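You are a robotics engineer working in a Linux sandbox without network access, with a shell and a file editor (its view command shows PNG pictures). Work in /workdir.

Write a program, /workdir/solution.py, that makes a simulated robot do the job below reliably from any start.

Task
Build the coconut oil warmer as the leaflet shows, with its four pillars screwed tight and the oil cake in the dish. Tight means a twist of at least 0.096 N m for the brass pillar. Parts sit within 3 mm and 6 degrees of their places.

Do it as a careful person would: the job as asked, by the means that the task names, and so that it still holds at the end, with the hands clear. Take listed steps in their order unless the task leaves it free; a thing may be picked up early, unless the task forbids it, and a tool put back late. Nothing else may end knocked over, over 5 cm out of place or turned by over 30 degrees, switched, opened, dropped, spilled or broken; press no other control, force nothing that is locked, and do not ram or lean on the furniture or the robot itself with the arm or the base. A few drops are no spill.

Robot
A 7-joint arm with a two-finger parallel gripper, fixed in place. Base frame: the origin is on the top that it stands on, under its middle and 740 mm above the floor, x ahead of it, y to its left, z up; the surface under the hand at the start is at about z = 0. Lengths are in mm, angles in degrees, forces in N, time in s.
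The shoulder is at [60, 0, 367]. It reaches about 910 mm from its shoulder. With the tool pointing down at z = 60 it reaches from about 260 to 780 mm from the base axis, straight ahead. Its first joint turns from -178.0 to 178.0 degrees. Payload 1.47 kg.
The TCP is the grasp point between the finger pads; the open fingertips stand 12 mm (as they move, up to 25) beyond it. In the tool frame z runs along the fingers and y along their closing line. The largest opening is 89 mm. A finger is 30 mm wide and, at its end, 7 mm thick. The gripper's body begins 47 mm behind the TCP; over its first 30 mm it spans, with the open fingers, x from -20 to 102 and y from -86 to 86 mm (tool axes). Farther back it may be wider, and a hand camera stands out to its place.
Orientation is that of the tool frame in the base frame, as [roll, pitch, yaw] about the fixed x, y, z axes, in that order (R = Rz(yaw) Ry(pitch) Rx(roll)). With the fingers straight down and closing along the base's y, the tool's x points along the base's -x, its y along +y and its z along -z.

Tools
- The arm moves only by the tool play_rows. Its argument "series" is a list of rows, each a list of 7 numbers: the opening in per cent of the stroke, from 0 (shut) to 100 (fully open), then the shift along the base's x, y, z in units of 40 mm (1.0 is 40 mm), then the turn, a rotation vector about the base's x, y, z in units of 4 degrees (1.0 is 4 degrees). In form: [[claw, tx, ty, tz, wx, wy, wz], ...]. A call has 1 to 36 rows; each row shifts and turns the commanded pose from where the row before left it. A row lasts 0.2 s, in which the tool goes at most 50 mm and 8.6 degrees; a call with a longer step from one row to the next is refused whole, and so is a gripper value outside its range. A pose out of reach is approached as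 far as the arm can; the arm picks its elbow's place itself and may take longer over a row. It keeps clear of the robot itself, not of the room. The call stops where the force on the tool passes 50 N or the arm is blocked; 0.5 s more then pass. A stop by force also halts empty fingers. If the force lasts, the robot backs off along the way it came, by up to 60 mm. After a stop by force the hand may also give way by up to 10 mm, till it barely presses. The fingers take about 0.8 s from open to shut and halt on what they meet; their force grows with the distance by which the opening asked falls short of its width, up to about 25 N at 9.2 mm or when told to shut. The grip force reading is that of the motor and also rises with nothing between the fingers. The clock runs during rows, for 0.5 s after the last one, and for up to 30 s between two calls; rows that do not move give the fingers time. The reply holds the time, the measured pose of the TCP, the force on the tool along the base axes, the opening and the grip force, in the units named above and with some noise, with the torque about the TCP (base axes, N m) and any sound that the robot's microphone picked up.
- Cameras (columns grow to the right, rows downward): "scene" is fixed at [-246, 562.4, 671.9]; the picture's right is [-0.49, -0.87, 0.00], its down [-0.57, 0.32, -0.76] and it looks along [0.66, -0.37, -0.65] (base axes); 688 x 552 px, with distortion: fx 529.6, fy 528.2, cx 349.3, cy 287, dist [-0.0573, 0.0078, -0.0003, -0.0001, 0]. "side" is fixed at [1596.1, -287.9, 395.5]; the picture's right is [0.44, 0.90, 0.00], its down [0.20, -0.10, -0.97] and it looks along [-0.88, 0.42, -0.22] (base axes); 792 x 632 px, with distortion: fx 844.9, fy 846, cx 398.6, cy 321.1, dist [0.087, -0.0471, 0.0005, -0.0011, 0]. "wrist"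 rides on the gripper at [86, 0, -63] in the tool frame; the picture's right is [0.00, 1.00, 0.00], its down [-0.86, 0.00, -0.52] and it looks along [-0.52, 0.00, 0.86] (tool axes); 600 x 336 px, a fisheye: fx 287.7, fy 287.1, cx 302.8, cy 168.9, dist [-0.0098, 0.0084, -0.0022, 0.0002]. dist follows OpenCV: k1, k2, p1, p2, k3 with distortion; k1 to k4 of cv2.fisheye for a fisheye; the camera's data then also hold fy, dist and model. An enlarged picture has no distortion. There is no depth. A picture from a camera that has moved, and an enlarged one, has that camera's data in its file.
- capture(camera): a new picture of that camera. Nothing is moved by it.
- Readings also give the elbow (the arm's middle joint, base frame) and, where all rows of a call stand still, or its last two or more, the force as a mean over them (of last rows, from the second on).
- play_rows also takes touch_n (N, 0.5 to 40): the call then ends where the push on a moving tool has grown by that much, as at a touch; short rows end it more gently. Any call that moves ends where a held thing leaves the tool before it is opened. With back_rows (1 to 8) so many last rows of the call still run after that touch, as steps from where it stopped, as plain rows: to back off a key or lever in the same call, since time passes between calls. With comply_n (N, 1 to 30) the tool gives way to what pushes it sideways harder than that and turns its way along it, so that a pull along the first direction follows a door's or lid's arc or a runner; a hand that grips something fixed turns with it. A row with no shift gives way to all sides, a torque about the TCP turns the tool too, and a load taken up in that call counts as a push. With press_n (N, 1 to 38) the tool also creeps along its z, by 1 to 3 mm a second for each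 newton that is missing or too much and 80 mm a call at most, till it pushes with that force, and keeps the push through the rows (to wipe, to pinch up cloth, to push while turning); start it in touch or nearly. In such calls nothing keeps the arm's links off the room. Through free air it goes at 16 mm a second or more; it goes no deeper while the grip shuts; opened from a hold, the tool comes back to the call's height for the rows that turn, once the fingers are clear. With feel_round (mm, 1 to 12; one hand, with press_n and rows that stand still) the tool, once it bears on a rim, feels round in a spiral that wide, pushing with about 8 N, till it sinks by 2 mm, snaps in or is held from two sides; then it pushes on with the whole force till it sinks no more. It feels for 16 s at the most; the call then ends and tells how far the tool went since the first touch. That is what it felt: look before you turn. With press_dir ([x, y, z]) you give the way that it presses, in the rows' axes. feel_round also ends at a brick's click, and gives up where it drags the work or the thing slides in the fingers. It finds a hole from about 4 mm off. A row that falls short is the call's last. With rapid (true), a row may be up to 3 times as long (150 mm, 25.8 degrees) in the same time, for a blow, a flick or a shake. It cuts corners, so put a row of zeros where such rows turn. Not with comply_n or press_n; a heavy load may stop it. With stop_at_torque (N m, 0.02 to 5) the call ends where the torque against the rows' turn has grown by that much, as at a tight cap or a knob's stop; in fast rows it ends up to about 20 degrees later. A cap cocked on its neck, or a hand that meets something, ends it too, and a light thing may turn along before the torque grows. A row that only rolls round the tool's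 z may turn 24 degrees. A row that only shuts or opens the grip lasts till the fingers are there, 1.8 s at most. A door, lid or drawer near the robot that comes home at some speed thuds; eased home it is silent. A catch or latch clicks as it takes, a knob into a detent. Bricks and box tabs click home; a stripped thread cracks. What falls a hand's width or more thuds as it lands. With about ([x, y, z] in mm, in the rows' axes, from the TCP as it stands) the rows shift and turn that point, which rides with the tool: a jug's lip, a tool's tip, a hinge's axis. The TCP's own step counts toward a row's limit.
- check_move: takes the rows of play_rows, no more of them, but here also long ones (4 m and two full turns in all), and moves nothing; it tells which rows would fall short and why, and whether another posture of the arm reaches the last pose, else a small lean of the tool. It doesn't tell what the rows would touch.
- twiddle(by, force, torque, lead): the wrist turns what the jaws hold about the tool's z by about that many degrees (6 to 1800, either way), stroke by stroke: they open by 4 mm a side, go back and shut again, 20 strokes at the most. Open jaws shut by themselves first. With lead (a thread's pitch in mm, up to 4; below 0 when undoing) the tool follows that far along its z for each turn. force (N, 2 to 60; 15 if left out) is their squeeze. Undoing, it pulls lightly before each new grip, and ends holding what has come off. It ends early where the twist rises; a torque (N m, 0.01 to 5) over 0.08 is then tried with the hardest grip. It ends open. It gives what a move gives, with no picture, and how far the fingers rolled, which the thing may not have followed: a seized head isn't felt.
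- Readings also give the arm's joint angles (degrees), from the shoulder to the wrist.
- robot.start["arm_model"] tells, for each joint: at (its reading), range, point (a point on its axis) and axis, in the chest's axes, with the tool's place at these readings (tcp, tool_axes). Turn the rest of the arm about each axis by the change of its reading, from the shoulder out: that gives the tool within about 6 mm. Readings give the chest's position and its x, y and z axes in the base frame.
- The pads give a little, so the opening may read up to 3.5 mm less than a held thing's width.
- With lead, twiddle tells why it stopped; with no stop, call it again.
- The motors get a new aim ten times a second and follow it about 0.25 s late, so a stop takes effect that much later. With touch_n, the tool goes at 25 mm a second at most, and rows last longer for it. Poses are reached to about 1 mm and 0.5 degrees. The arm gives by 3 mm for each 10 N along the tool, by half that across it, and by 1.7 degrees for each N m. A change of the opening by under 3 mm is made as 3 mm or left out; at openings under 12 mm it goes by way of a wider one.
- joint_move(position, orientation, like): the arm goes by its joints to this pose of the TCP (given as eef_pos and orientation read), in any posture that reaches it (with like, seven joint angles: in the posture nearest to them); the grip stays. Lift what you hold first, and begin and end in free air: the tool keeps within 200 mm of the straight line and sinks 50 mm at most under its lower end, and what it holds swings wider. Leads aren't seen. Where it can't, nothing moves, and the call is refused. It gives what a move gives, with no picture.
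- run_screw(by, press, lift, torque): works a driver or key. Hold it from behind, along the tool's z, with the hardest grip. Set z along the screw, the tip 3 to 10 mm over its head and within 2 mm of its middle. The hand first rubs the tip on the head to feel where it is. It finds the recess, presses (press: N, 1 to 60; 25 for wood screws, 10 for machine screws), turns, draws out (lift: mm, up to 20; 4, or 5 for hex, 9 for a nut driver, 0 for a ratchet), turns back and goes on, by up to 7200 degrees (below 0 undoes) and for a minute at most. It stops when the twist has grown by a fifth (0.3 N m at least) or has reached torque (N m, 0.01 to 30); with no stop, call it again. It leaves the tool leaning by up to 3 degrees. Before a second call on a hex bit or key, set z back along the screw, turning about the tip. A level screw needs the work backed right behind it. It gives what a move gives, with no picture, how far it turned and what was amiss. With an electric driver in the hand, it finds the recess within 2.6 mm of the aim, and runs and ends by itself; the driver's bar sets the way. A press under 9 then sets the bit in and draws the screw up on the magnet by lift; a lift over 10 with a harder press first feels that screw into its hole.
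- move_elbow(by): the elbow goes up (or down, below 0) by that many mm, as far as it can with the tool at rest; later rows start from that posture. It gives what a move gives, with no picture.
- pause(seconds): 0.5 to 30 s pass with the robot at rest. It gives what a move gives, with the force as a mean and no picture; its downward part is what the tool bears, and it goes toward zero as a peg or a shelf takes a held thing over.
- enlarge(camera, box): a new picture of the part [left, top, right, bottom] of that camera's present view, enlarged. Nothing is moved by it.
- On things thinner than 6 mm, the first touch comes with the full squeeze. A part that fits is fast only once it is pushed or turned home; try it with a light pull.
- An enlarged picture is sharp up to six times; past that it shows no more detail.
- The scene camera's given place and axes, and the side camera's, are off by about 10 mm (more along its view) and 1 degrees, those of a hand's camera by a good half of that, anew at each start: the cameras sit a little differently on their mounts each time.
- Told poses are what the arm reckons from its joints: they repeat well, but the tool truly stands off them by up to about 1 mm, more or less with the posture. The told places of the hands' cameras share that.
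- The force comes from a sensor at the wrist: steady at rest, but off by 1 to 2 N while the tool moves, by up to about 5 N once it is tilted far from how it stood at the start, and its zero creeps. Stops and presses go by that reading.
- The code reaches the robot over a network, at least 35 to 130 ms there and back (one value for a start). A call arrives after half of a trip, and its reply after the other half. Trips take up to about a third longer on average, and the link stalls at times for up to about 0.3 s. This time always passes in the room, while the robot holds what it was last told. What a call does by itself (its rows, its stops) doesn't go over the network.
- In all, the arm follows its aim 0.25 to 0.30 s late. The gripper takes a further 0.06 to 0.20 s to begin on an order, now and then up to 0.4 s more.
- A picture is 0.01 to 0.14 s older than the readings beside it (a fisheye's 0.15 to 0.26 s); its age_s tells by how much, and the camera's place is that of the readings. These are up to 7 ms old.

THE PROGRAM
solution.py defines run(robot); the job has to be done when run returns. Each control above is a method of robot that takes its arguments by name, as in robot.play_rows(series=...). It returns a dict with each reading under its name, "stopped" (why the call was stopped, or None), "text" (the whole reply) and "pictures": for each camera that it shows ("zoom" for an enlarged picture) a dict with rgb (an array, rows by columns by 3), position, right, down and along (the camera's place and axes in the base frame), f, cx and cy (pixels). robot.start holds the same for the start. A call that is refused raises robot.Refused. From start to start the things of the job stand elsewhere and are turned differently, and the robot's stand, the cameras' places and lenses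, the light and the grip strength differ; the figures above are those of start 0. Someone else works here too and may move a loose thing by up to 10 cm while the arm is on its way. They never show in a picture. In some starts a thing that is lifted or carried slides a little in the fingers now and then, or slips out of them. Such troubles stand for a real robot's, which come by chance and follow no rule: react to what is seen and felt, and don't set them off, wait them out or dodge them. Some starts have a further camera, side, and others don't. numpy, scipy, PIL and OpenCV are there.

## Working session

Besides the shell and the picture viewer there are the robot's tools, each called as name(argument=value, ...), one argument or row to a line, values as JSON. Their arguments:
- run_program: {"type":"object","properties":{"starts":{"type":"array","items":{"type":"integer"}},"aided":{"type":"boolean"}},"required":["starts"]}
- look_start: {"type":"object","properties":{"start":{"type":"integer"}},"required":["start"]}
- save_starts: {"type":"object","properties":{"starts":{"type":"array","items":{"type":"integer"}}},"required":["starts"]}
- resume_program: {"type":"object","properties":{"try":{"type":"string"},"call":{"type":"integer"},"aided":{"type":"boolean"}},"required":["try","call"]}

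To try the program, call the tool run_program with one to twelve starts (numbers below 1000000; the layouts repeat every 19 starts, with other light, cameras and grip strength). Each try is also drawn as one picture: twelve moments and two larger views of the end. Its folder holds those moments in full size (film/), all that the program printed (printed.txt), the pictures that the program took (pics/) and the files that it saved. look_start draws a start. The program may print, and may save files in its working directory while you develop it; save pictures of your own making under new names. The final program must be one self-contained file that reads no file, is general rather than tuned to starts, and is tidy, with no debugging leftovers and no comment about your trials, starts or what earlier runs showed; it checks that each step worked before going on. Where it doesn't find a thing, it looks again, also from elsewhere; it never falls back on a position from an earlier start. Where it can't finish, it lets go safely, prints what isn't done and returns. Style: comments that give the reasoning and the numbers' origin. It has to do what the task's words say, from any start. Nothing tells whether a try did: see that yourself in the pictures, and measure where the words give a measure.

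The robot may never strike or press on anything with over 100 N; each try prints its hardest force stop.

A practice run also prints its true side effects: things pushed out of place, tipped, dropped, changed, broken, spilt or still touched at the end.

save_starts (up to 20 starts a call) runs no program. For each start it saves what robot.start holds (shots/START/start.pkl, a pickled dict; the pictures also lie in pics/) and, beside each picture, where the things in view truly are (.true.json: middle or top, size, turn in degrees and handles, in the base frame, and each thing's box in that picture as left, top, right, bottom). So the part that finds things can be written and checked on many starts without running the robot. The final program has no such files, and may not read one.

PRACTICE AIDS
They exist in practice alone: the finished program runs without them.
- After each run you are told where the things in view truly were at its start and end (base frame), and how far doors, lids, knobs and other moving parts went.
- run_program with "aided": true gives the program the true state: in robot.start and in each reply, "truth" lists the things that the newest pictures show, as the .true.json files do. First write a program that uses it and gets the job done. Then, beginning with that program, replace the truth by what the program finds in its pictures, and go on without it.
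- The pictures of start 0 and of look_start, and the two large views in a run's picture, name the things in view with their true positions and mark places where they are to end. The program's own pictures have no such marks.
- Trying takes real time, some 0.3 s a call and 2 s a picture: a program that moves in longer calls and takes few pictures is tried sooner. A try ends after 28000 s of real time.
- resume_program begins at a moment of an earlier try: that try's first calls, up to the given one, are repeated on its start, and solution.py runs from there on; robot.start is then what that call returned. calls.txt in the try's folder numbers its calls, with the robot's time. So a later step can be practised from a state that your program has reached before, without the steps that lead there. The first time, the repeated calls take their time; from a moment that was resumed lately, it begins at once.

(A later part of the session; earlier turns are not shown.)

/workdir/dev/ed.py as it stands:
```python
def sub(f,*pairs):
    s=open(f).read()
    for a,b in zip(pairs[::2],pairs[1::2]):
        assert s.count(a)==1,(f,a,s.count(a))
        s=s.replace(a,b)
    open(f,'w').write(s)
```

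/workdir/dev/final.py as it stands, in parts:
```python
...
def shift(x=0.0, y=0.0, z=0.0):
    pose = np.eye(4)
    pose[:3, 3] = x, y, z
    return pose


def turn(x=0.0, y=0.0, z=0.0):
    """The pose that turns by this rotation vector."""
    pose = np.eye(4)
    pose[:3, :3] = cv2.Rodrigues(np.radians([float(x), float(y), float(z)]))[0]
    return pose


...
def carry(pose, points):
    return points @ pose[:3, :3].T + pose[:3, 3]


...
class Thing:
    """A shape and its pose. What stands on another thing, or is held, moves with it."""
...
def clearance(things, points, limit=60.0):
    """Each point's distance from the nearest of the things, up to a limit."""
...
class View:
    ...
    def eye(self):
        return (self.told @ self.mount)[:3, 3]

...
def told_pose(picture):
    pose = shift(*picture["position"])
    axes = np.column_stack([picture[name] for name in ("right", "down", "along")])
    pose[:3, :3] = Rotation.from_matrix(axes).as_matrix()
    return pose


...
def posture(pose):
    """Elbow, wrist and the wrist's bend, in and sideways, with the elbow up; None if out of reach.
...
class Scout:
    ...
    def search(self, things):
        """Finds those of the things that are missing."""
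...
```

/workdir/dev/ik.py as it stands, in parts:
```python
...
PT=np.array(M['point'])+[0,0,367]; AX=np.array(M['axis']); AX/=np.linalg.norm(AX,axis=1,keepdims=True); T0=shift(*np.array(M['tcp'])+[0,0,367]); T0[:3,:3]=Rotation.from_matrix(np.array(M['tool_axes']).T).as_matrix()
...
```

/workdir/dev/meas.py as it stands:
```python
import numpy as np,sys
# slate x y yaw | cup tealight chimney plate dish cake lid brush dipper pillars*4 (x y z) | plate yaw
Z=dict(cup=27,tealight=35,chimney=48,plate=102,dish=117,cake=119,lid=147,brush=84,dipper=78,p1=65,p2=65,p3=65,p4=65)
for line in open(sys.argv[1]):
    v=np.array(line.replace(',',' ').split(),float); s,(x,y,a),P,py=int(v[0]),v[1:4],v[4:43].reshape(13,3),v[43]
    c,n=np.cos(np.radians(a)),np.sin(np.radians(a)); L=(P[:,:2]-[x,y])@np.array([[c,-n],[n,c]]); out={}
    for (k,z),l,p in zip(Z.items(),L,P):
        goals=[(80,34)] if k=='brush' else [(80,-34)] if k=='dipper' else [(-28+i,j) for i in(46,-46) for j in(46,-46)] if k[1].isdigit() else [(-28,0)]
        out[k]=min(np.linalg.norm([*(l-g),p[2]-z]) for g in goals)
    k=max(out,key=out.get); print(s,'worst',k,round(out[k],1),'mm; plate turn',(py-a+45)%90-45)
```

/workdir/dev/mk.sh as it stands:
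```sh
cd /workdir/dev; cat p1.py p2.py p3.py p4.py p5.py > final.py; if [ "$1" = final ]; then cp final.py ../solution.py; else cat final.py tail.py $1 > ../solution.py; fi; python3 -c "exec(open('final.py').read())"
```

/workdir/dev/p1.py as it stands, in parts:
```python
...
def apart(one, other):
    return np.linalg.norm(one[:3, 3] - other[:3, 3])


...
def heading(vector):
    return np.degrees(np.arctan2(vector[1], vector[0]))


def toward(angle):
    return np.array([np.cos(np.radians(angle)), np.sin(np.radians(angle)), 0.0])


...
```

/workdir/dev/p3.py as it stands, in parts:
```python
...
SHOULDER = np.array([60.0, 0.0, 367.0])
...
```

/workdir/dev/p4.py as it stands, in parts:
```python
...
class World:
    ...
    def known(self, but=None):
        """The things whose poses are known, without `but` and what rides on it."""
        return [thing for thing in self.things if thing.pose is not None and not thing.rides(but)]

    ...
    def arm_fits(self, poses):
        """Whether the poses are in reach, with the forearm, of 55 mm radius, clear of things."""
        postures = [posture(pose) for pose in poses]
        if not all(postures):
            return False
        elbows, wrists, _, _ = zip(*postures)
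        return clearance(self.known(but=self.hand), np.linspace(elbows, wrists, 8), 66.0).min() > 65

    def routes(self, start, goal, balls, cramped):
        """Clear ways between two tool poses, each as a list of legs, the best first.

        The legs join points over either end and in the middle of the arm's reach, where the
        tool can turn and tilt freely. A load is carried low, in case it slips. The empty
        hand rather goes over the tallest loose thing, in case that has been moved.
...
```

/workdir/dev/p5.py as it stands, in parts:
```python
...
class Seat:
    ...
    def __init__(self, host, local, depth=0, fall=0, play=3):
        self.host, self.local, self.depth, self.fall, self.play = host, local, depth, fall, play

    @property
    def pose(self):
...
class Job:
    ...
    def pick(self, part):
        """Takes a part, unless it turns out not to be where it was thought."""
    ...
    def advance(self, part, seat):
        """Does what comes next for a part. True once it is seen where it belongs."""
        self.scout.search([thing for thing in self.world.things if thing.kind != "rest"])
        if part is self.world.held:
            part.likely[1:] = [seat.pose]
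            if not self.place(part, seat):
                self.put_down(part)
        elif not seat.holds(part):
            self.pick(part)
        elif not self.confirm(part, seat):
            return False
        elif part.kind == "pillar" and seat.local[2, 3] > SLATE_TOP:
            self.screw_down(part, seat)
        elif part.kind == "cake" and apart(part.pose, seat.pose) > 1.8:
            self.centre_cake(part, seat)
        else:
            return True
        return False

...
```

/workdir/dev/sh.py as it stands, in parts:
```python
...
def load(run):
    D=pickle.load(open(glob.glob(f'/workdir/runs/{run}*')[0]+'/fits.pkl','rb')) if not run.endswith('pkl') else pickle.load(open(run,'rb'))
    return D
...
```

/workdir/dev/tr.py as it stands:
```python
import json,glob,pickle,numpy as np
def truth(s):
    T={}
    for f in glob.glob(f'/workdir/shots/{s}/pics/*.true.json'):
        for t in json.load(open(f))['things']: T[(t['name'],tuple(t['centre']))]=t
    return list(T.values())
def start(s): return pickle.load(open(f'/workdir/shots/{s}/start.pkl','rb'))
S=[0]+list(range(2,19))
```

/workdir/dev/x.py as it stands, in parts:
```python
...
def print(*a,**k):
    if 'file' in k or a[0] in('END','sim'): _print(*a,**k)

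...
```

```bash
cd /workdir/runs/036_start75; head -3 calls.txt | cut -c1-300; wc -l calls.txt; awk '{print}' calls.txt | cut -c1-170 | sed -n '395,500p'
```

```text
1 2.0 s play_rows
2 7.0 s play_rows
3 8.0 s joint_move
588 calls.txt
395 900.3 s play_rows
396 901.1 s play_rows
397 901.9 s play_rows
398 903.6 s play_rows
399 904.7 s pause
400 906.9 s play_rows
401 908.0 s pause
402 908.0 s enlarge
403 908.4 s check_move
404 908.7 s check_move
405 912.3 s play_rows
406 913.4 s pause
407 913.4 s enlarge
408 913.8 s enlarge
409 915.7 s play_rows
410 917.9 s play_rows
411 919.3 s play_rows
412 920.1 s play_rows
413 921.0 s play_rows
414 921.8 s play_rows
415 922.5 s play_rows
416 924.6 s play_rows
417 942.4 s play_rows
418 944.2 s play_rows
419 945.8 s play_rows
420 946.8 s play_rows
421 948.8 s play_rows
422 949.9 s pause
423 950.0 s enlarge
424 951.1 s enlarge
425 951.7 s check_move
426 952.9 s check_move
427 955.8 s play_rows
428 956.9 s move_elbow
429 958.9 s play_rows
430 960.0 s move_elbow
431 963.0 s play_rows
432 964.0 s move_elbow
433 965.8 s play_rows
434 966.9 s pause
435 967.0 s enlarge
436 967.9 s play_rows
437 971.9 s play_rows
438 972.7 s play_rows
439 973.5 s play_rows
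440 974.3 s play_rows
441 975.5 s play_rows
442 976.6 s pause
443 978.8 s play_rows
444 979.9 s pause
445 979.9 s enlarge
446 984.5 s check_move
447 985.2 s check_move
448 987.2 s play_rows
449 991.0 s play_rows
450 992.1 s pause
451 992.1 s enlarge
452 992.4 s enlarge
453 994.2 s play_rows
454 996.5 s play_rows
455 998.1 s play_rows
456 998.9 s play_rows
457 1001.1 s play_rows
458 1002.3 s play_rows
459 1003.9 s play_rows
460 1005.9 s play_rows
461 1006.9 s pause
462 1007.0 s enlarge
463 1008.1 s enlarge
464 1008.7 s check_move
465 1009.0 s check_move
466 1011.8 s play_rows
467 1012.9 s move_elbow
468 1014.0 s pause
469 1014.0 s enlarge
470 1015.0 s play_rows
471 1019.0 s play_rows
472 1019.8 s play_rows
473 1021.0 s play_rows
474 1022.1 s pause
475 1024.3 s play_rows
476 1025.3 s pause
477 1025.4 s enlarge
478 1025.7 s check_move
479 1026.0 s check_move
480 1029.4 s play_rows
481 1030.4 s pause
482 1030.5 s enlarge
483 1030.8 s enlarge
484 1032.7 s play_rows
485 1034.9 s play_rows
486 1036.3 s play_rows
487 1037.1 s play_rows
488 1037.9 s play_rows
489 1038.7 s play_rows
490 1039.5 s play_rows
491 1041.7 s play_rows
492 1042.9 s play_rows
493 1044.5 s play_rows
494 1046.5 s play_rows
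495 1047.5 s pause
496 1047.6 s enlarge
497 1048.8 s enlarge
498 1049.3 s check_move
499 1049.6 s check_move
500 1051.8 s play_rows
```

```bash
cd /workdir/dev; cat > stub.py <<'E'
def run(robot):
    s=robot.start
    print({k:v for k,v in s.items() if k in('t','eef_pos','orientation','joint angles','elbow','wrist_force','width')})
    for c in ('scene','side','wrist'):
        try:
            r=robot.capture(camera=c)
            print(c,[(t['name'],t.get('centre') or t.get('middle'),t.get('yaw')) for t in r.get('truth',[]) if t['name'] in('leaflet','coconut oil cake')])
        except robot.Refused as e: print(c,e)
E
cp stub.py ../solution.py
```

```text
(no output)
```

resume_program(
  try="036_start75",
  call=440,
  aided=true,
)

```text
start 75: the program ran to its end; ended at 975 s after 3 calls; force stops 0; side effects: none; picture: runs/038_start75/film.png
truly, at the start (base frame, mm): slate base middle [465.0, 282.0, 23.0], turned 179.0 degrees; candle cup middle [457.0, 151.0, 7.0], turned 157.0 degrees; tealight middle [276.0, 372.0, 9.0], turned 139.0 degrees; glass chimney middle [442.0, 486.0, 28.0], turned -155.0 degrees; top plate middle [215.0, 239.0, 16.0], turned 179.0 degrees; teal dish middle [722.0, 501.0, 21.0], turned -78.0 degrees; coconut oil cake middle [679.0, 5.0, 9.0], turned -31.0 degrees; teal lid middle [330.0, 478.0, 15.0], turned 140.0 degrees; round brush middle [699.0, 258.0, 69.0], turned -163.0 degrees; oil dipper middle [646.0, 241.0, 63.0], turned -163.0 degrees; brass pillar middle [736.0, 327.0, 50.0], turned -163.0 degrees; brass pillar middle [683.0, 311.0, 50.0], turned -163.0 degrees; brass pillar middle [629.0, 295.0, 50.0], turned -163.0 degrees; brass pillar middle [753.0, 274.0, 50.0], turned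 -163.0 degrees; leaflet middle [405.0, -25.0, 133.0], turned 178.0 degrees; plate rest middle [215.0, 239.0, 6.0], turned 179.0 degrees
truly, at the end (base frame, mm): slate base middle [465.0, 282.0, 23.0], turned 179.0 degrees; glass chimney middle [494.0, 281.0, 48.0], turned 164.0 degrees; top plate middle [492.0, 282.0, 102.0], turned 89.0 degrees; teal dish middle [491.0, 281.0, 117.0], turned -80.0 degrees; coconut oil cake middle [679.0, 5.0, 9.0], turned -31.0 degrees; teal lid middle [330.0, 478.0, 15.0], turned 140.0 degrees; round brush middle [699.0, 258.0, 69.0], turned -163.0 degrees; oil dipper middle [646.0, 241.0, 63.0], turned -163.0 degrees; brass pillar middle [446.0, 236.0, 65.0], turned -178.0 degrees; brass pillar middle [448.0, 328.0, 65.0], turned 169.0 degrees; brass pillar middle [540.0, 326.0, 65.0], turned 151.0 degrees; brass pillar middle [538.0, 234.0, 65.0], turned -161.0 degrees; leaflet middle [406.0, -32.0, 133.0], turned 176.0 degrees; parts block middle [691.0, 284.0, 11.0], turned -163.0 degrees
{'t': 974.3, 'eef_pos': [679.0, 4.1, 33.9], 'orientation': [180.0, -0.2, -29.8], 'wrist_force': [0.3, 0.4, 0.1], 'width': 55.2, 'joint angles': [-11.8, 55.1, 14.9, 86.9, -19.1, 40.4, 41.5], 'elbow': [326.1, -42.0, 492.9]}
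scene [('coconut oil cake', [679.0, 5.0, 9.0], -31.0), ('leaflet', [406.0, -32.0, 133.0], 176.0)]
side [('coconut oil cake', [679.0, 5.0, 9.0], -31.0), ('leaflet', [406.0, -32.0, 133.0], 176.0)]
wrist [('coconut oil cake', [679.0, 5.0, 9.0], -31.0), ('leaflet', [406.0, -32.0, 133.0], 176.0)]
```

resume_program(
  try="036_start75",
  call=433,
  aided=true,
)

```text
start 75: the program ran to its end; ended at 966 s after 3 calls; force stops 0; side effects: none; picture: runs/039_start75/film.png
truly, at the start (base frame, mm): slate base middle [465.0, 282.0, 23.0], turned 179.0 degrees; candle cup middle [457.0, 151.0, 7.0], turned 157.0 degrees; tealight middle [276.0, 372.0, 9.0], turned 139.0 degrees; glass chimney middle [442.0, 486.0, 28.0], turned -155.0 degrees; top plate middle [215.0, 239.0, 16.0], turned 179.0 degrees; teal dish middle [722.0, 501.0, 21.0], turned -78.0 degrees; coconut oil cake middle [679.0, 5.0, 9.0], turned -31.0 degrees; teal lid middle [330.0, 478.0, 15.0], turned 140.0 degrees; round brush middle [699.0, 258.0, 69.0], turned -163.0 degrees; oil dipper middle [646.0, 241.0, 63.0], turned -163.0 degrees; brass pillar middle [736.0, 327.0, 50.0], turned -163.0 degrees; brass pillar middle [683.0, 311.0, 50.0], turned -163.0 degrees; brass pillar middle [629.0, 295.0, 50.0], turned -163.0 degrees; brass pillar middle [753.0, 274.0, 50.0], turned -163.0 degrees; leaflet middle [405.0, -25.0, 133.0], turned 178.0 degrees; plate rest middle [215.0, 239.0, 6.0], turned 179.0 degrees
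truly, at the end (base frame, mm): slate base middle [465.0, 282.0, 23.0], turned 179.0 degrees; glass chimney middle [494.0, 281.0, 48.0], turned 164.0 degrees; top plate middle [492.0, 282.0, 102.0], turned 89.0 degrees; teal dish middle [491.0, 281.0, 117.0], turned -80.0 degrees; coconut oil cake middle [679.0, 5.0, 9.0], turned -31.0 degrees; teal lid middle [330.0, 478.0, 15.0], turned 140.0 degrees; round brush middle [699.0, 258.0, 69.0], turned -163.0 degrees; oil dipper middle [646.0, 241.0, 63.0], turned -163.0 degrees; brass pillar middle [446.0, 236.0, 65.0], turned -178.0 degrees; brass pillar middle [448.0, 328.0, 65.0], turned 169.0 degrees; brass pillar middle [540.0, 326.0, 65.0], turned 151.0 degrees; brass pillar middle [538.0, 234.0, 65.0], turned -161.0 degrees; leaflet middle [405.0, -25.0, 133.0], turned 178.0 degrees; parts block middle [691.0, 284.0, 11.0], turned -163.0 degrees
{'t': 965.8, 'eef_pos': [678.8, 5.2, 114.0], 'orientation': [179.8, -0.1, -29.6], 'wrist_force': [0.3, 0.4, 0.1], 'width': 55.2, 'joint angles': [-13.8, 45.8, 18.0, 89.1, -17.8, 47.9, 40.6], 'elbow': [302.1, -43.0, 535.9]}
scene [('coconut oil cake', [679.0, 5.0, 9.0], -31.0), ('leaflet', [405.0, -25.0, 133.0], 178.0)]
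side [('coconut oil cake', [679.0, 5.0, 9.0], -31.0), ('leaflet', [405.0, -25.0, 133.0], 178.0)]
wrist [('coconut oil cake', [679.0, 5.0, 9.0], -31.0), ('leaflet', [405.0, -25.0, 133.0], 178.0)]
```

```bash
cd /workdir/dev; cp final_035.py ../solution.py; ls /workdir/runs/038_start75/pics /workdir/runs/038_start75/film; cd /workdir/runs/038_start75; python3 -c "
from PIL import Image; import glob
f=sorted(glob.glob('pics/*scene.png'))[-1:]+sorted(glob.glob('pics/*side.png'))[-1:]; print(f)
im=[Image.open(x).convert('RGB') for x in f]; W=sum(i.width for i in im); H=max(i.height for i in im); o=Image.new('RGB',(W,H)); x=0
for i in im: o.paste(i,(x,0)); x+=i.width
o.save('/workdir/v/leaf38.png')"
```

```text
/workdir/runs/038_start75/film:
00_0s.png
01_28s.png
02_51s.png
03_83s.png
04_104s.png
05_220s.png
06_259s.png
07_404s.png
08_546s.png
09_738s.png
10_862s.png
11_975s.png

/workdir/runs/038_start75/pics:
479_scene.json
479_scene.png
480_side.json
480_side.png
481_wrist.json
481_wrist.png
['pics/479_scene.png', 'pics/480_side.png']
```

View /workdir/v/leaf38.png

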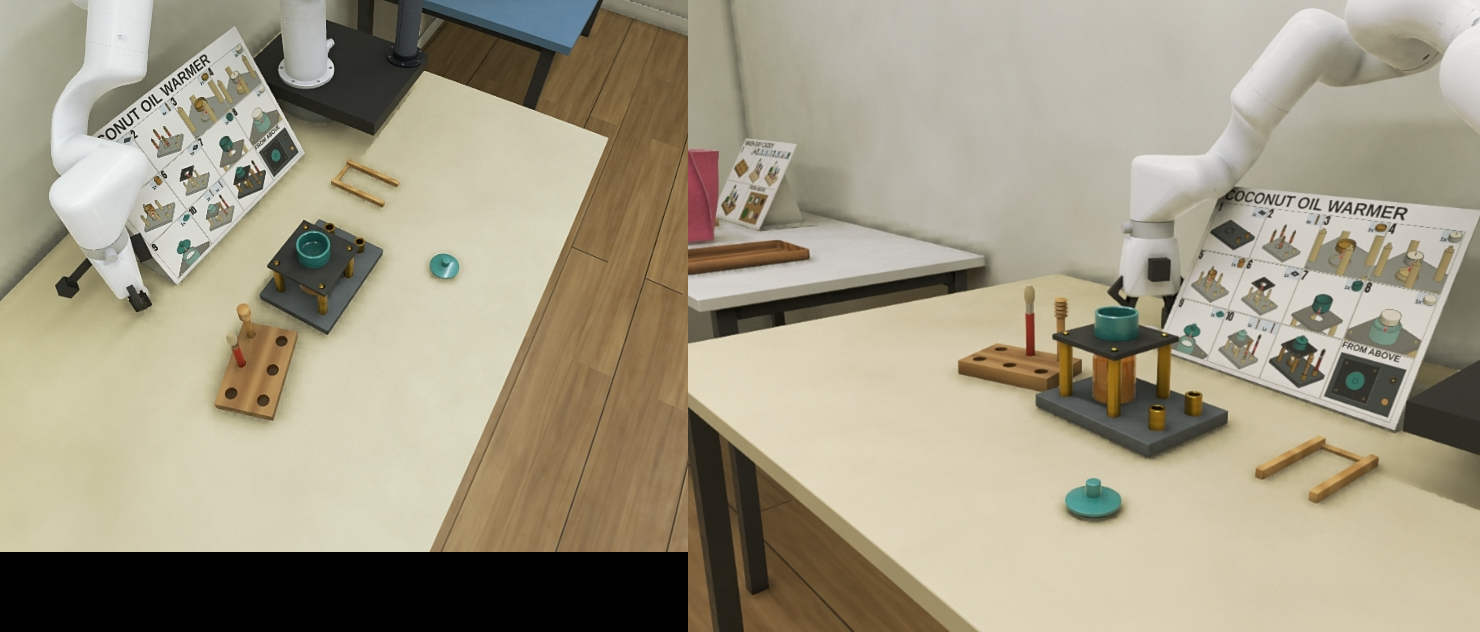

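```bash
cd /workdir/dev; cat t5.py; cat ik.py | head -40; python3 - <<'E'
import pickle,glob,numpy as np
from scipy.spatial.transform import Rotation as R
s=pickle.load(open(sorted(glob.glob('/workdir/shots/*/start.pkl'))[0],'rb'))
print(s['arm_model'])
E
```

```text
exec(open('final.py').read())
from tr import *
import time,sys
np.set_printoptions(precision=0,suppress=True,linewidth=170)
NM={'slate':'slate base','plate':'top plate','cup':'candle cup','chimney':'glass chimney','dish':'teal dish','lid':'teal lid','tealight':'tealight','cake':'coconut oil cake'}
class R:
    def __init__(s,d): s.start=d
    def check_move(s,series): assert len(series)<=36; return {'text':'every row is in reach'}
def setup(s):
    T={t['name']:t for t in truth(s)}; J=Job(R(start(s))); P=lambda t:shift(*t['centre'][:2])@turn(z=t['yaw']); W=J.world; A=J.arm
    for k,n in NM.items():
        if n in T: W[k].put(shift(z=12*(k=='plate'))@P(T[n])); W.table.append(P(T[n])[:3,3])
    W['rack'].put(P(T['round brush'])@shift(y=-28))
    if W['plate'].pose is not None: W['rest'].put(shift(z=-12)@W['plate'].pose)
    if 'leaflet' in T: W['leaflet'].put(P(T['leaflet'])@shift(y=-96.5)@turn(x=60))
    J.legs=0
    def go(path,*a,**k): A.hand.put(path[-1]); A.aim=path[-1]; J.legs+=1
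    A.go=go; A.rest=A.elbow_aside=lambda:0; go([J.scout.lookout(640,J.scout.middle)]); return J
def wid(J,w): J.arm.reading={**J.arm.reading,'width':w}
def take(J,part):
    A=J.arm; c=J.choose_grasp(part)
    for _ in range(4):
        if c: break
        J.approach=lambda *a:True; J.drag=lambda t,m,f:print(f'roll{np.linalg.norm(m):.0f}',end=' '); J.scout.sight=lambda p:1; J.drag_clear(part); c=J.choose_grasp(part)
    if not c: raise Trouble()
    g,op,out=c; g=part.pose@g; o=''
    if not J.scout.try_travel(g@shift(z=-HOVER),op): o+='NOWAY1'
    gap=J.world.room([g],hand_balls(op),but=[part])[0][0]; A.go([g]); part.put(part.pose,A.hand); wid(J,GRIPS[part.kind][0]); A.go([out@g]); t=180-lean(g)
    return o+(f"(t{t:.0f},y{polar(g)[3]:.0f})" if t>1 else '')+(f'g{gap:.0f}' if gap<6 else '')+('' if op-GRIPS[part.kind][0]>15 else 'n')
def put(J,part,seats):
    A=J.arm; seat=seats[0]; c=J.choose_seating(part,seat)
    if c is None: return None
    c=(seat,*c); g=J.hand_at(part,*c); o='' if J.scout.try_travel(shift(z=HOVER)@g) else 'NOWAY2'
    part.put(c[0].pose@turn(z=c[1]),c[0].host); wid(J,A.opening+9); A.go([g@shift(z=-HOVER)]); return o+(f'f{c[2]}' if c[2] else '')
if __name__=='__main__':
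  for s in ([int(a) for a in sys.argv[1:]] or S):
    J=setup(s); o=f'{s}:'; t0=time.time()
    for part,seat in J.steps():
        if part.pose is None: o+=f' {part.kind}?'; part.put(seat.pose,seat.host); continue
        o+=' '+part.kind[:3]
        try: o+=take(J,part)
        except Trouble: o+=f' NOGRASP r={polar(part.pose)[0]:.0f}'; part.put(seat.pose,seat.host); continue
        r=put(J,part,[seat]); o+='RELAY' if r is None else r
        part.put(seat.pose if part.kind!='pillar' else shift(z=-4)@seat.pose,seat.host)
    print(o,J.legs,f'{time.time()-t0:.0f}s',flush=True)
exec(open('final.py').read())
from tr import *
st=start(0); M=st['arm_model']
if __name__=='__main__': print(M)
PT=np.array(M['point'])+[0,0,367]; AX=np.array(M['axis']); AX/=np.linalg.norm(AX,axis=1,keepdims=True); T0=shift(*np.array(M['tcp'])+[0,0,367]); T0[:3,:3]=Rotation.from_matrix(np.array(M['tool_axes']).T).as_matrix()
def fk(q):
    T=np.eye(4)
    for p,a,d in zip(PT,AX,q-np.array(M['at'])): T=T@shift(*p)@turn(*a*d)@shift(*-p)
    return T@T0
def ik(P,q):
    def e(x):
        T=fk(np.r_[x[:2],0,x[2:]]); return np.r_[(T-P)[:3,3],5*turn_between(T,P)]
    r=least_squares(e,np.delete(q,2)); return np.r_[r.x[:2],0,r.x[2:]],np.abs(r.fun).max()
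{'at': [4.75, 8.14, 24.25, 121.72, -4.31, 50.9, -148.5], 'range': [[-175.0, 175.0], [-116.0, 118.0], [-175.0, 175.0], [-3.0, 181.0], [-175.0, 175.0], [-95.0, 178.0], [-175.0, 175.0]], 'point': [[60.0, 0.0, 0.0], [60.0, 0.0, 0.0], [101.4, 3.4, 290.1], [146.8, 28.9, 283.3], [418.1, 188.3, 127.4], [418.1, 188.3, 127.4], [482.9, 228.0, 30.4]], 'axis': [[0.0, 0.0, 1.0], [-0.0828, 0.9966, 0.0], [0.1412, 0.0117, 0.9899], [-0.4807, 0.8749, 0.0582], [0.6619, 0.4056, -0.6304], [-0.5226, 0.8526, -0.0001], [0.0005, 0.0001, -1.0]], 'slides': [False, False, False, False, False, False, False], 'tcp': [483.0, 228.0, -119.4], 'tool_axes': [[-1.0, -0.0001, -0.0005], [-0.0001, 1.0, 0.0001], [0.0005, 0.0001, -1.0]]}
```

```bash
cd /workdir/dev; cat > w1.py <<'E'
exec(open('ik.py').read().replace("if __name__=='__main__': print(M)",""))
import json
from PIL import Image, ImageDraw
np.set_printoptions(precision=1,suppress=True)
q=np.array([-11.8,55.1,14.9,86.9,-19.1,40.4,41.5])
T=np.eye(4); Ts=[]
for p,a,d in zip(PT,AX,q-np.array(M['at'])): T=T@shift(*p)@turn(*a*d)@shift(*-p); Ts.append(T)
print((T@T0)[:3,3])
el=carry(Ts[3],PT[3]); wr=carry(Ts[4],PT[4]); a5=Ts[4][:3,:3]@AX[4]; a6=Ts[4][:3,:3]@AX[5]
print('elbow',el,'wrist',wr,a5,a6)
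P=T@T0; print('model',posture(P))
for c,y in (((405,-25),178),((406,-32),176)):
    L=Thing('leaflet',shift(*c)@turn(z=y)@shift(y=-76.5)@turn(x=60))
    pts=carry(L.pose,np.array([(x,h,0) for x in range(-210,211,5) for h in range(0,307,6)],float))
    B=np.array([a5,a6,np.cross(a5,a6)]); loc=(pts-wr)@B.T
    d=np.hypot(loc[:,1],loc[:,2]); m=(loc[:,0]<0)&(loc[:,0]>-340); i=np.argmin(d+1e3*~m); print(c,'nearest to axis',pts[i],loc[i],d[i], 'top',pts[:,2].max())
    e,w,_,_=posture(P); print(clearance([L],np.linspace(e,w,8),200.), clearance([L],np.linspace(el,wr,8),200.))
ims=[]
for n in ('479_scene','480_side'):
    J=json.load(open(f'/workdir/runs/038_start75/pics/{n}.json')); im=Image.open(f'/workdir/runs/038_start75/pics/{n}.png').convert('RGB'); im=im.resize((im.width*2,im.height*2),Image.LANCZOS); D=ImageDraw.Draw(im)
    Rm=np.array([J['right'],J['down'],J['along']]); 
    def pr(p):
        v=Rm@(p-np.array(J['position'])); f=J.get('fx',J.get('f')); return 2*(f*v[0]/v[2]+J['cx']),2*(f*v[1]/v[2]+J['cy']),2*f/v[2]
    for back,side,r,col in [(b,0,3,'red') for b in range(0,300,50)]+[(20,-55,42,'blue'),(90,-50,42,'green'),(150,-15,42,'orange'),(0,0,45,'cyan')]:
        x,y,s=pr(wr-back*a5+side*a6); D.ellipse([x-r*s,y-r*s,x+r*s,y+r*s],outline=col)
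    ims.append(im.crop((0,0,600,700)) if 'scene' in n else im.crop((760,0,1500,700)))
o=Image.new('RGB',(1340,700)); o.paste(ims[0],(0,0)); o.paste(ims[1],(600,0)); o.save('/workdir/v/bow.png')
E
python3 w1.py
```

```text
[678.9   3.9  33.4]
elbow [326.5 -41.8 493. ] wrist [604.  -11.1 280.1] [ 0.6  0.1 -0.8] [-0.2  1.  -0. ]
model (array([327.1,   1.8, 498.4]), array([602.4,   3.7, 280.3]), np.float64(38.80191730425814), np.float64(-0.07343220885403301))
(405, -25) nearest to axis [582.5 -98.7 249.4] [ -1.7 -81.5 -49.5] 95.32156122475448 top 265.0037735580381
[200.  200.  200.  175.2 152.7 133.6 118.9 104.7] [200.  200.  180.7 155.6 133.1 114.6 102.1  91.9]
(406, -32) nearest to axis [ 585.8 -112.2  249.4] [ -1.3 -95.4 -49.1] 107.26115585597368 top 265.00377355803823
[200.  200.  200.  180.3 159.6 142.7 129.6 116.6] [200.  200.  183.4 159.8 139.2 123.1 112.9 103.8]
```

View /workdir/v/bow.png

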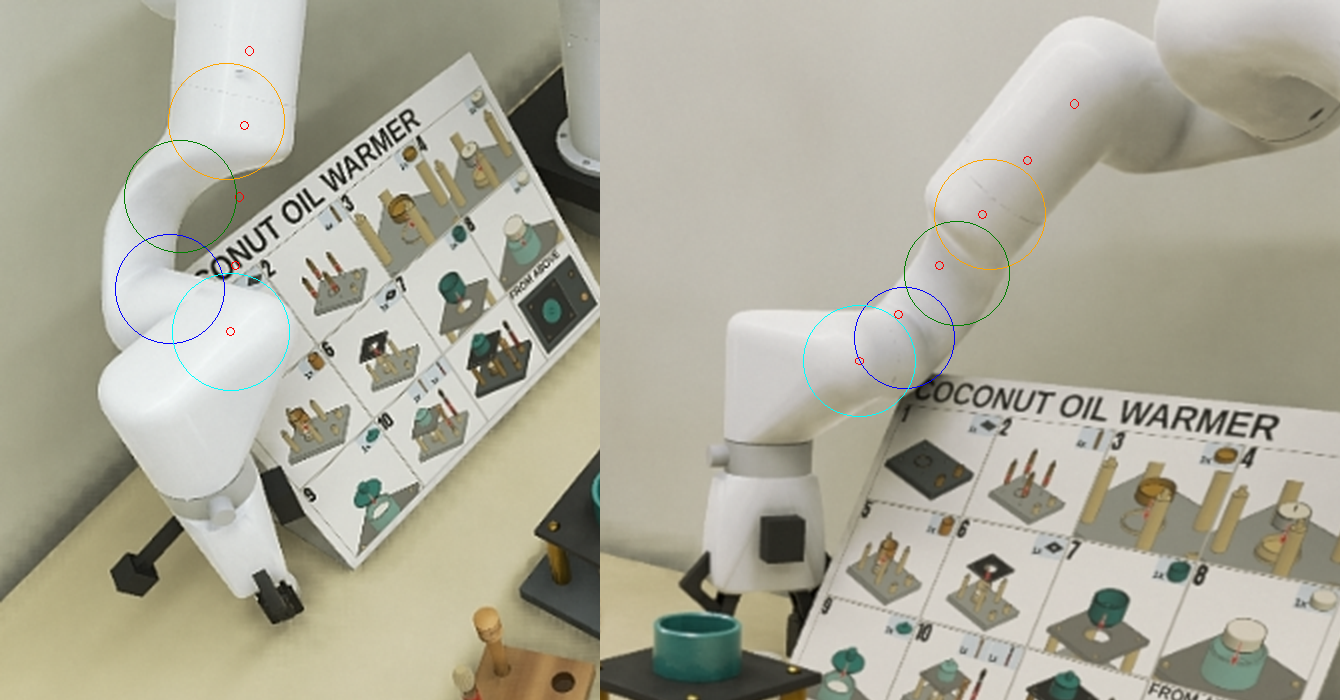

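```bash
cd /workdir/runs; for r in 037_start75 037_start71; do echo $r; grep -E "sight (dish|cake|lid|plate)|lower (dish|cake|lid|plate)|DONE|centre_cake|feel_round" $r/log.txt | tail -32 | cut -c1-230; done; cd ../dev; python3 meas.py m35.txt; python3 meas.py m36.txt
```

```text
037_start75
 232.2 #96 advance pillar DONE off [-0.23 -0.    0.  ] (4s)
 392.0 #144 advance pillar DONE off [-0.35 -0.06  0.  ] (3s)
 546.8 #198 advance pillar DONE off [-0.09  0.17  0.  ] (4s)
 702.3 #247 advance pillar DONE off [-0.07  0.06  0.  ] (4s)
 747.1 #283 advance cup DONE off [-0.09  0.17  0.  ] (4s)
 793.1 #320 advance tealight DONE off [ 0.07 -0.06  0.  ] (4s)
 836.0 #353 advance chimney DONE off [0.47 0.33 0.  ] (4s)
 845.0 #360 sight plate 0.93 est-true [ 0.42 -0.16] true [215.0, 239.0, 16.0] (1s)
 874.3 #381 lower plate True off [0.13 0.4  0.99] lean 0.1 F [0.3, 0.1, -2.1] (10s)
 880.0 #387 sight plate 0.88 est-true [ 0.49 -1.12] true [493.0, 282.0, 102.0] (2s)
 880.0 #387 advance plate DONE off [ 0.1  -0.09  0.  ] (4s)
 890.9 #395 sight dish 0.00 est-true [38.7  78.61] true [684.0, 422.0, 21.0] (1s)
 901.1 #405 sight dish 1.00 est-true [ 0.67 -1.56] true [684.0, 422.0, 21.0] (1s)
 931.2 #427 lower dish True off [0.61 0.59 0.53] lean 0.1 F [0.5, 0.3, 0.2] (13s)
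 937.1 #433 sight dish 0.94 est-true [ 0.65 -1.51] true [493.0, 282.0, 117.0] (2s)
 937.1 #433 advance dish DONE off [-0.02 -0.19  0.  ] (5s)
 945.3 #439 sight cake 1.00 est-true [ 0.56 -0.89] true [679.0, 5.0, 9.0] (1s)
 980.8 #462 lower cake True off [-0.02 -0.08 20.24] lean 0.3 F [0.3, 0.3, -0.3] (11s)
 986.7 #468 sight cake 0.93 est-true [ 0.54 -0.45] true [492.0, 280.0, 119.0] (2s)
 986.7 #468 advance cake DONE off [-0.98 -1.25  0.  ] (5s)
 992.6 #473 sight lid 0.95 est-true [ 0.31 -0.94] true [330.0, 478.0, 15.0] (1s)
1020.3 #495 lower lid True off [ 0.94  0.06 -0.37] lean 0.2 F [0.4, 0.2, 0.6] (14s)
1026.0 #501 sight lid 0.85 est-true [ 0.72 -1.02] true [494.0, 282.0, 147.0] (2s)
1026.0 #501 advance lid DONE off [1.15 0.12 0.  ] (5s)
1073.2 #537 advance dipper DONE off [0.87 0.93 0.  ] (5s)
1121.0 #573 advance brush DONE off [-0.78 -0.18  0.  ] (5s)
1129.2 #581 sight lid 0.98 est-true [ 0.39 -0.77] true [494.0, 282.0, 147.0] (2s)
1129.2 #581 advance lid DONE off [ 0.9  -0.02  0.  ] (7s)
1134.0 #586 advance dipper DONE off [0.37 0.49 0.  ] (7s)
1138.6 #591 advance brush DONE off [-0.81 -0.36  0.  ] (8s)
037_start71
 610.4 #244 advance pillar DONE off [-0.09  0.05  0.  ] (3s)
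 769.4 #298 advance pillar DONE off [-0.27  0.24  0.  ] (4s)
 813.3 #331 advance cup DONE off [-0.37  0.25  0.  ] (4s)
 859.5 #368 advance tealight DONE off [-0.39  0.01  0.  ] (4s)
 900.6    #399 play_rows {'press_n': 8, 'feel_round': 3, 'press_dir': [0, 0, -1]} eef_pos: [409.8, 212.9, 76.2] | wrist_force: [0.9, 0.3, -0.1] | width: 58.0 | the tool went since the first touch: [-0.9, -2.5, 0.2] | stopped in ro
 914.9 #405 advance chimney DONE off [ 0.2  -1.25  0.  ] (4s)
 923.6 #412 sight plate 0.93 est-true [0.92 0.44] true [219.0, 187.0, 16.0] (1s)
 954.7 #436 lower plate True off [ 0.23 -0.02  0.25] lean 0.4 F [-0.2, -0.2, -2.4] (14s)
 960.3 #442 sight plate 0.84 est-true [1.08 0.61] true [409.0, 215.0, 102.0] (2s)
 960.3 #442 advance plate DONE off [-0.13 -0.06  0.  ] (4s)
 969.5 #450 sight dish 1.00 est-true [0.4  0.05] true [654.0, 78.0, 21.0] (1s)
 999.1 #473 lower dish True off [0.67 0.01 0.28] lean 0.1 F [0.4, -0.2, -0.3] (13s)
1004.9 #479 sight dish 1.00 est-true [0.58 0.58] true [410.0, 215.0, 117.0] (2s)
1004.9 #479 advance dish DONE off [ 0.62 -0.05  0.  ] (4s)
1012.5 #485 sight cake 1.00 est-true [1.51 0.17] true [590.0, 426.0, 9.0] (1s)
1046.7 #508 lower cake True off [ 1.01 -0.44 20.13] lean 0.1 F [0.1, -0.4, 0.2] (12s)
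1052.3 #514 sight cake 0.95 est-true [0.32 0.79] true [415.0, 213.0, 119.0] (2s)
1072.2 #528 centre_cake cake [412.  32. 232.  -2.  -0.   0.] w0.0 g21.5 e-2 (22s)
1072.2 #530 sight cake 0.95 est-true [0.16 0.27] true [413.0, 215.0, 119.0] (2s)
1090.9 #544 centre_cake cake [411.  32. 232.  -2.   0.   0.] w0.0 g22.0 e-0 (20s)
1090.9 #546 sight cake 0.98 est-true [0.39 0.68] true [412.0, 215.0, 119.0] (2s)
1090.9 #546 advance cake DONE off [1.7  0.16 0.  ] (4s)
1098.8 #552 sight lid 0.94 est-true [0.53 0.65] true [49.0, 289.0, 15.0] (1s)
1130.6 #577 lower lid True off [ 0.03  0.43 -0.67] lean 0.2 F [-0.2, -0.2, -0.1] (14s)
1136.5 #583 sight lid 0.80 est-true [1.2  0.89] true [410.0, 215.0, 147.0] (2s)
1136.5 #583 advance lid DONE off [0.51 0.21 0.  ] (4s)
1178.4 #617 advance dipper DONE off [0.97 0.36 0.  ] (5s)
1220.4 #651 advance brush DONE off [0.18 0.12 0.  ] (5s)
1228.6 #659 sight lid 0.79 est-true [1.12 0.53] true [410.0, 215.0, 147.0] (2s)
1228.6 #659 advance lid DONE off [0.41 0.11 0.  ] (7s)
1233.4 #664 advance dipper DONE off [1.04 0.38 0.  ] (7s)
1237.8 #669 advance brush DONE off [-0.06 -0.02  0.  ] (7s)
61 worst lid 1.8 mm; plate turn 1.0
62 worst lid 2.2 mm; plate turn 0.0
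63 worst brush 1.7 mm; plate turn -1.0
64 worst chimney 1.4 mm; plate turn 0.0
65 worst plate 1.7 mm; plate turn -1.0
66 worst lid 2.1 mm; plate turn 0.0
67 worst lid 1.4 mm; plate turn 0.0
68 worst lid 2.2 mm; plate turn 0.0
69 worst tealight 1.1 mm; plate turn 0.0
70 worst lid 1.4 mm; plate turn 0.0
71 worst cup 1.2 mm; plate turn 0.0
72 worst lid 1.4 mm; plate turn 0.0
73 worst cake 1.4 mm; plate turn 0.0
74 worst dipper 1.9 mm; plate turn 0.0
75 worst cake 4.0 mm; plate turn 0.0
76 worst cup 1.0 mm; plate turn 0.0
77 worst dipper 1.3 mm; plate turn 0.0
78 worst chimney 1.8 mm; plate turn 0.0
79 worst cake 2.2 mm; plate turn 0.0
```

```bash
cd /workdir/runs; grep -hE "advance (dish|cake|lid|plate|tealight|cup|chimney) DONE" 03[0-4]_start*/log.txt 02[5-9]_start*/log.txt 2>/dev/null | python3 -c "
import sys,re,numpy as np,collections
D=collections.defaultdict(list)
for l in sys.stdin:
    m=re.search(r'advance (\w+) DONE off \[(.*?)\]',l); v=np.array(m.group(2).split(),float); D[m.group(1)].append(np.hypot(*v[:2]))
for k,v in D.items(): print(k,len(v),np.percentile(v,[50,75,90,97,100]).round(1))
"; grep -hE "centre_cake" 0[23]*_start*/log.txt | wc -l;  grep -hE "centre_cake.*TROUBLE|drag.*TROUBLE" 0[23]*_start*/log.txt | head; grep -h -B6 -A5 "centre_cake" 03[0-4]_start*/log.txt | grep -E "fit cake|centre_cake|DONE" | cut -c1-150 | head -50
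```

```text
cup 41 [0.5 0.8 1.  1.3 1.5]
tealight 41 [0.6 0.9 1.2 1.2 1.4]
chimney 41 [0.4 0.6 0.7 1.  1. ]
plate 36 [0.4 0.8 1.1 1.2 1.3]
dish 32 [0.4 0.6 0.7 1.5 1.6]
cake 31 [1.1 1.3 1.5 1.7 1.7]
lid 49 [0.7 1.1 1.2 1.8 2.2]
32
1762.6 #931 drag TROUBLE the arm fell short of a pose
1034.7    #497 fit cake 0.92 d [1.13 2.97 0.  ] rot [ 0.  0. -0.] at [ 534.2 -182.3  110. ] 
1054.7 #511 centre_cake cake [507. -21. 232.   1.  -0.  -0.] w0.0 g17.2 e3 (24s)
1054.7    #513 fit cake 0.98 d [-0.67 -0.42  0.  ] rot [0. 0. 0.] at [ 532.4 -186.   110. ] 
1054.7 #513 advance cake DONE off [-0.67 -0.42  0.  ] (4s)
1001.4    #496 fit cake 1.00 d [-0.55 -1.83  0.  ] rot [0. 0. 0.] at [511.7  98.1 110. ] 
1021.1 #511 centre_cake cake [463.  12. 232.  -2.  -0.  -0.] w0.0 g23.1 e-5 (22s)
1021.1    #513 fit cake 0.98 d [-0.6  -1.59  0.  ] rot [0. 0. 0.] at [511.7  98.3 110. ] 
1021.1 #513 advance cake DONE off [-0.6  -1.59  0.  ] (4s)
 949.3    #471 fit cake 1.00 d [1.35 1.32 0.  ] rot [0. 0. 0.] at [ 403.4 -141.1  110. ] 
 982.1 #492 centre_cake cake [369. -23. 231.   3.  -0.  -0.] w0.0 g19.8 e36 (37s)
 982.1    #494 fit cake 0.96 d [0.84 0.56 0.  ] rot [0. 0. 0.] at [ 402.6 -141.5  110. ] 
 982.1 #494 advance cake DONE off [0.84 0.56 0.  ] (5s)
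1008.7    #468 fit cake 0.97 d [ 5.09 -1.11  0.  ] rot [ 0.  0. -0.] at [501.  279.7 110. ] 
1028.9 #482 centre_cake cake [519.  33. 232.  -3.   0.  -0.] w0.0 g20.2 e-27 (25s)
1028.9    #484 fit cake 0.98 d [ 2.35 -1.13  0.  ] rot [ 0.  0. -0.] at [498.3 279.8 110. ] 
1047.7 #498 centre_cake cake [518.  33. 232.  -3.  -0.  -0.] w0.0 g19.9 e-27 (22s)
1047.7    #500 fit cake 0.98 d [ 0.84 -1.    0.  ] rot [ 0.  0. -0.] at [497.1 280.  110. ] 
1047.7 #500 advance cake DONE off [ 0.84 -1.    0.  ] (4s)
 988.5    #493 fit cake 0.96 d [ 1.65 -1.9   0.  ] rot [ 0.  0. -0.] at [428.7 245.2 110. ] 
1008.8 #508 centre_cake cake [442.  34. 231.  -4.   0.  -0.] w0.0 g19.4 e-0 (26s)
1008.8    #510 fit cake 0.98 d [ 0.43 -1.21  0.  ] rot [ 0.  0. -0.] at [427.7 245.8 110. ] 
1008.8 #510 advance cake DONE off [ 0.43 -1.21  0.  ] (5s)
 984.5    #495 fit cake 0.96 d [ 2.15 -0.09  0.  ] rot [ 0.  0. -0.] at [385.8 235.4 110. ] 
1004.6 #510 centre_cake cake [400.  36. 231.   4.  -0.   0.] w0.0 g22.7 e-10 (24s)
1004.6    #512 fit cake 0.98 d [1.25 0.39 0.  ] rot [0. 0. 0.] at [385.  235.7 110. ] 
1004.6 #512 advance cake DONE off [1.25 0.39 0.  ] (5s)
 937.2    #468 fit cake 0.98 d [-1.43  4.23  0.  ] rot [0. 0. 0.] at [421.9 261.  110. ] 
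 956.6 #483 centre_cake cake [445.  35. 232.   5.  -0.   0.] w0.0 g22.8 e-4 (24s)
 956.6    #485 fit cake 0.96 d [-0.85  1.64  0.  ] rot [ 0.  0. -0.] at [422.8 258.4 110. ] 
 975.5 #501 centre_cake cake [445.  35. 232.   5.  -0.  -0.] w0.0 g22.8 e-5 (23s)
 975.5    #503 fit cake 1.00 d [-0.47  2.24  0.  ] rot [0. 0. 0.] at [422.8 258.2 110. ] 
 992.8 #517 centre_cake cake [443.  35. 232.   5.   0.  -0.] w0.0 g22.5 e-3 (21s)
 992.8    #519 fit cake 0.94 d [-0.48  0.38  0.  ] rot [0. 0. 0.] at [423.1 256.9 110. ] 
 992.8 #519 advance cake DONE off [-0.48  0.38  0.  ] (4s)
 970.9    #464 fit cake 0.98 d [-1.36  1.84  0.  ] rot [ 0.  0. -0.] at [445.4 110.5 110. ] 
 992.2 #479 centre_cake cake [402.  16. 232.   4.  -0.  -0.] w0.0 g16.3 e-0 (24s)
 992.2    #481 fit cake 0.94 d [-0.7   0.85  0.  ] rot [0. 0. 0.] at [445.7 109.3 110. ] 
 992.2 #481 advance cake DONE off [-0.7   0.85  0.  ] (4s)
2040.1    #1180 fit cake 0.98 d [-1.43 -1.7   0.  ] rot [ 0.  0. -0.] at [ 574.2 -160.9  110. ] 
2060.4 #1196 centre_cake cake [539. -17. 232.  -3.  -0.   0.] w0.0 g23.1 e35 (22s)
2060.4    #1198 fit cake 1.00 d [-0.84 -0.89  0.  ] rot [0. 0. 0.] at [ 574.8 -160.1  110. ] 
2060.4 #1198 advance cake DONE off [-0.84 -0.89  0.  ] (5s)
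1772.2    #2052 fit cake 0.98 d [ 0.85 -2.31  0.  ] rot [0. 0. 0.] at [539.4  31.7 110. ] 
1792.2 #1067 centre_cake cake [480.   4. 232.  -4.  -0.   0.] w0.0 g20.9 e12 (25s)
1792.2    #1069 fit cake 0.98 d [ 0.25 -0.6   0.  ] rot [0. 0. 0.] at [538.5  33.5 110. ] 
1792.2 #1069 advance cake DONE off [ 0.25 -0.6   0.  ] (5s)
2214.8    #1206 fit cake 0.94 d [ 1.8  -4.67  0.  ] rot [ 0.  0. -0.] at [411.1 208.6 110. ] 
2237.6 #1223 centre_cake cake [410.  31. 232.  29.   0.   0.] w0.0 g20.2 e-3 (25s)
2237.6    #1225 fit cake 0.94 d [ 0.66 -0.98  0.  ] rot [ 0.  0. -0.] at [409.6 212.5 110. ] 
2237.6 #1225 advance cake DONE off [ 0.66 -0.98  0.  ] (5s)
```

```bash
cd /workdir/dev; mkdir -p bak040; cp p1.py p2.py p3.py p4.py p5.py bak040/; (python3 t5.py > t5_before.txt 2>&1 &) ; sleep 8; python3 - <<'E'
from ed import sub
sub('p4.py','''        """Whether the poses are in reach, with the forearm, of 55 mm radius, clear of things."""
        postures = [posture(pose) for pose in poses]
        if not all(postures):
            return False
        elbows, wrists, _, _ = zip(*postures)
        return clearance(self.known(but=self.hand), np.linspace(elbows, wrists, 8), 66.0).min() > 65
''','''        """Whether the poses are in reach, with the forearm, of 55 mm radius, clear of things.

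        Its last 100 mm bow out to the right by 65 mm, and by 15 more if the elbow has drifted.
        """
        postures = [posture(pose) for pose in poses]
        if not all(postures):
            return False
        elbows, wrists, _, _ = zip(*postures)
        line = np.linspace(elbows, wrists, 8)
        bow = line[-3:] + [80 * toward(heading(wrist - SHOULDER) - 90) for wrist in wrists]
        return clearance(self.known(but=self.hand), np.vstack([line, bow]), 66.0).min() > 65
''')
sub('p5.py','''        self.host, self.local, self.depth, self.fall, self.play = host, local, depth, fall, play
''','''        self.host, self.local, self.depth, self.fall, self.play = host, local, depth, fall, play
        self.retried = False
''',
'''        elif part.kind == "cake" and apart''','''        elif part.kind == "dish" and apart(part.pose, seat.pose) > 1 and not seat.retried:
            # The cake's and the lid's play come on top of this, so it is worth setting anew.
            seat.retried = True
            self.pick(part)
        elif part.kind == "cake" and apart''')
E
sh mk.sh final; cp final_035.py ../solution.py; nproc; time python3 t5.py > t5_after.txt 2>&1; sleep 5; diff <(sed 's/ [0-9]*s$//' t5_before.txt) <(sed 's/ [0-9]*s$//' t5_after.txt); wc -l t5_*.txt
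```

```text
2
18c18
< 18: pil(t10,y20) pil pil pil(t10,y0) cup teaf2 chi pla dis(t40,y-0) cakf19 lid dip bru 96
---
> 18: pil(t10,y20) pil pil pil(t10,y0) cup teaf2 chi pla dis(t40,y-0) cak(t15,y30)f20 lid dip bru 95
  18 t5_after.txt
  18 t5_before.txt
  36 total
real	5m53.370s
user	5m45.432s
sys	0m0.109s
```

```bash
cd /workdir/dev; sh mk.sh tlog.py; python3 - <<'E'
p='/workdir/solution.py'; s=open(p).read(); a='apart(part.pose, seat.pose) > 1 and not seat.retried'; assert s.count(a)==1
open(p,'w').write(s.replace(a,'not seat.retried'))
E
python3 -c "import ast;ast.parse(open('/workdir/solution.py').read())"
```

```text
(no output)
```

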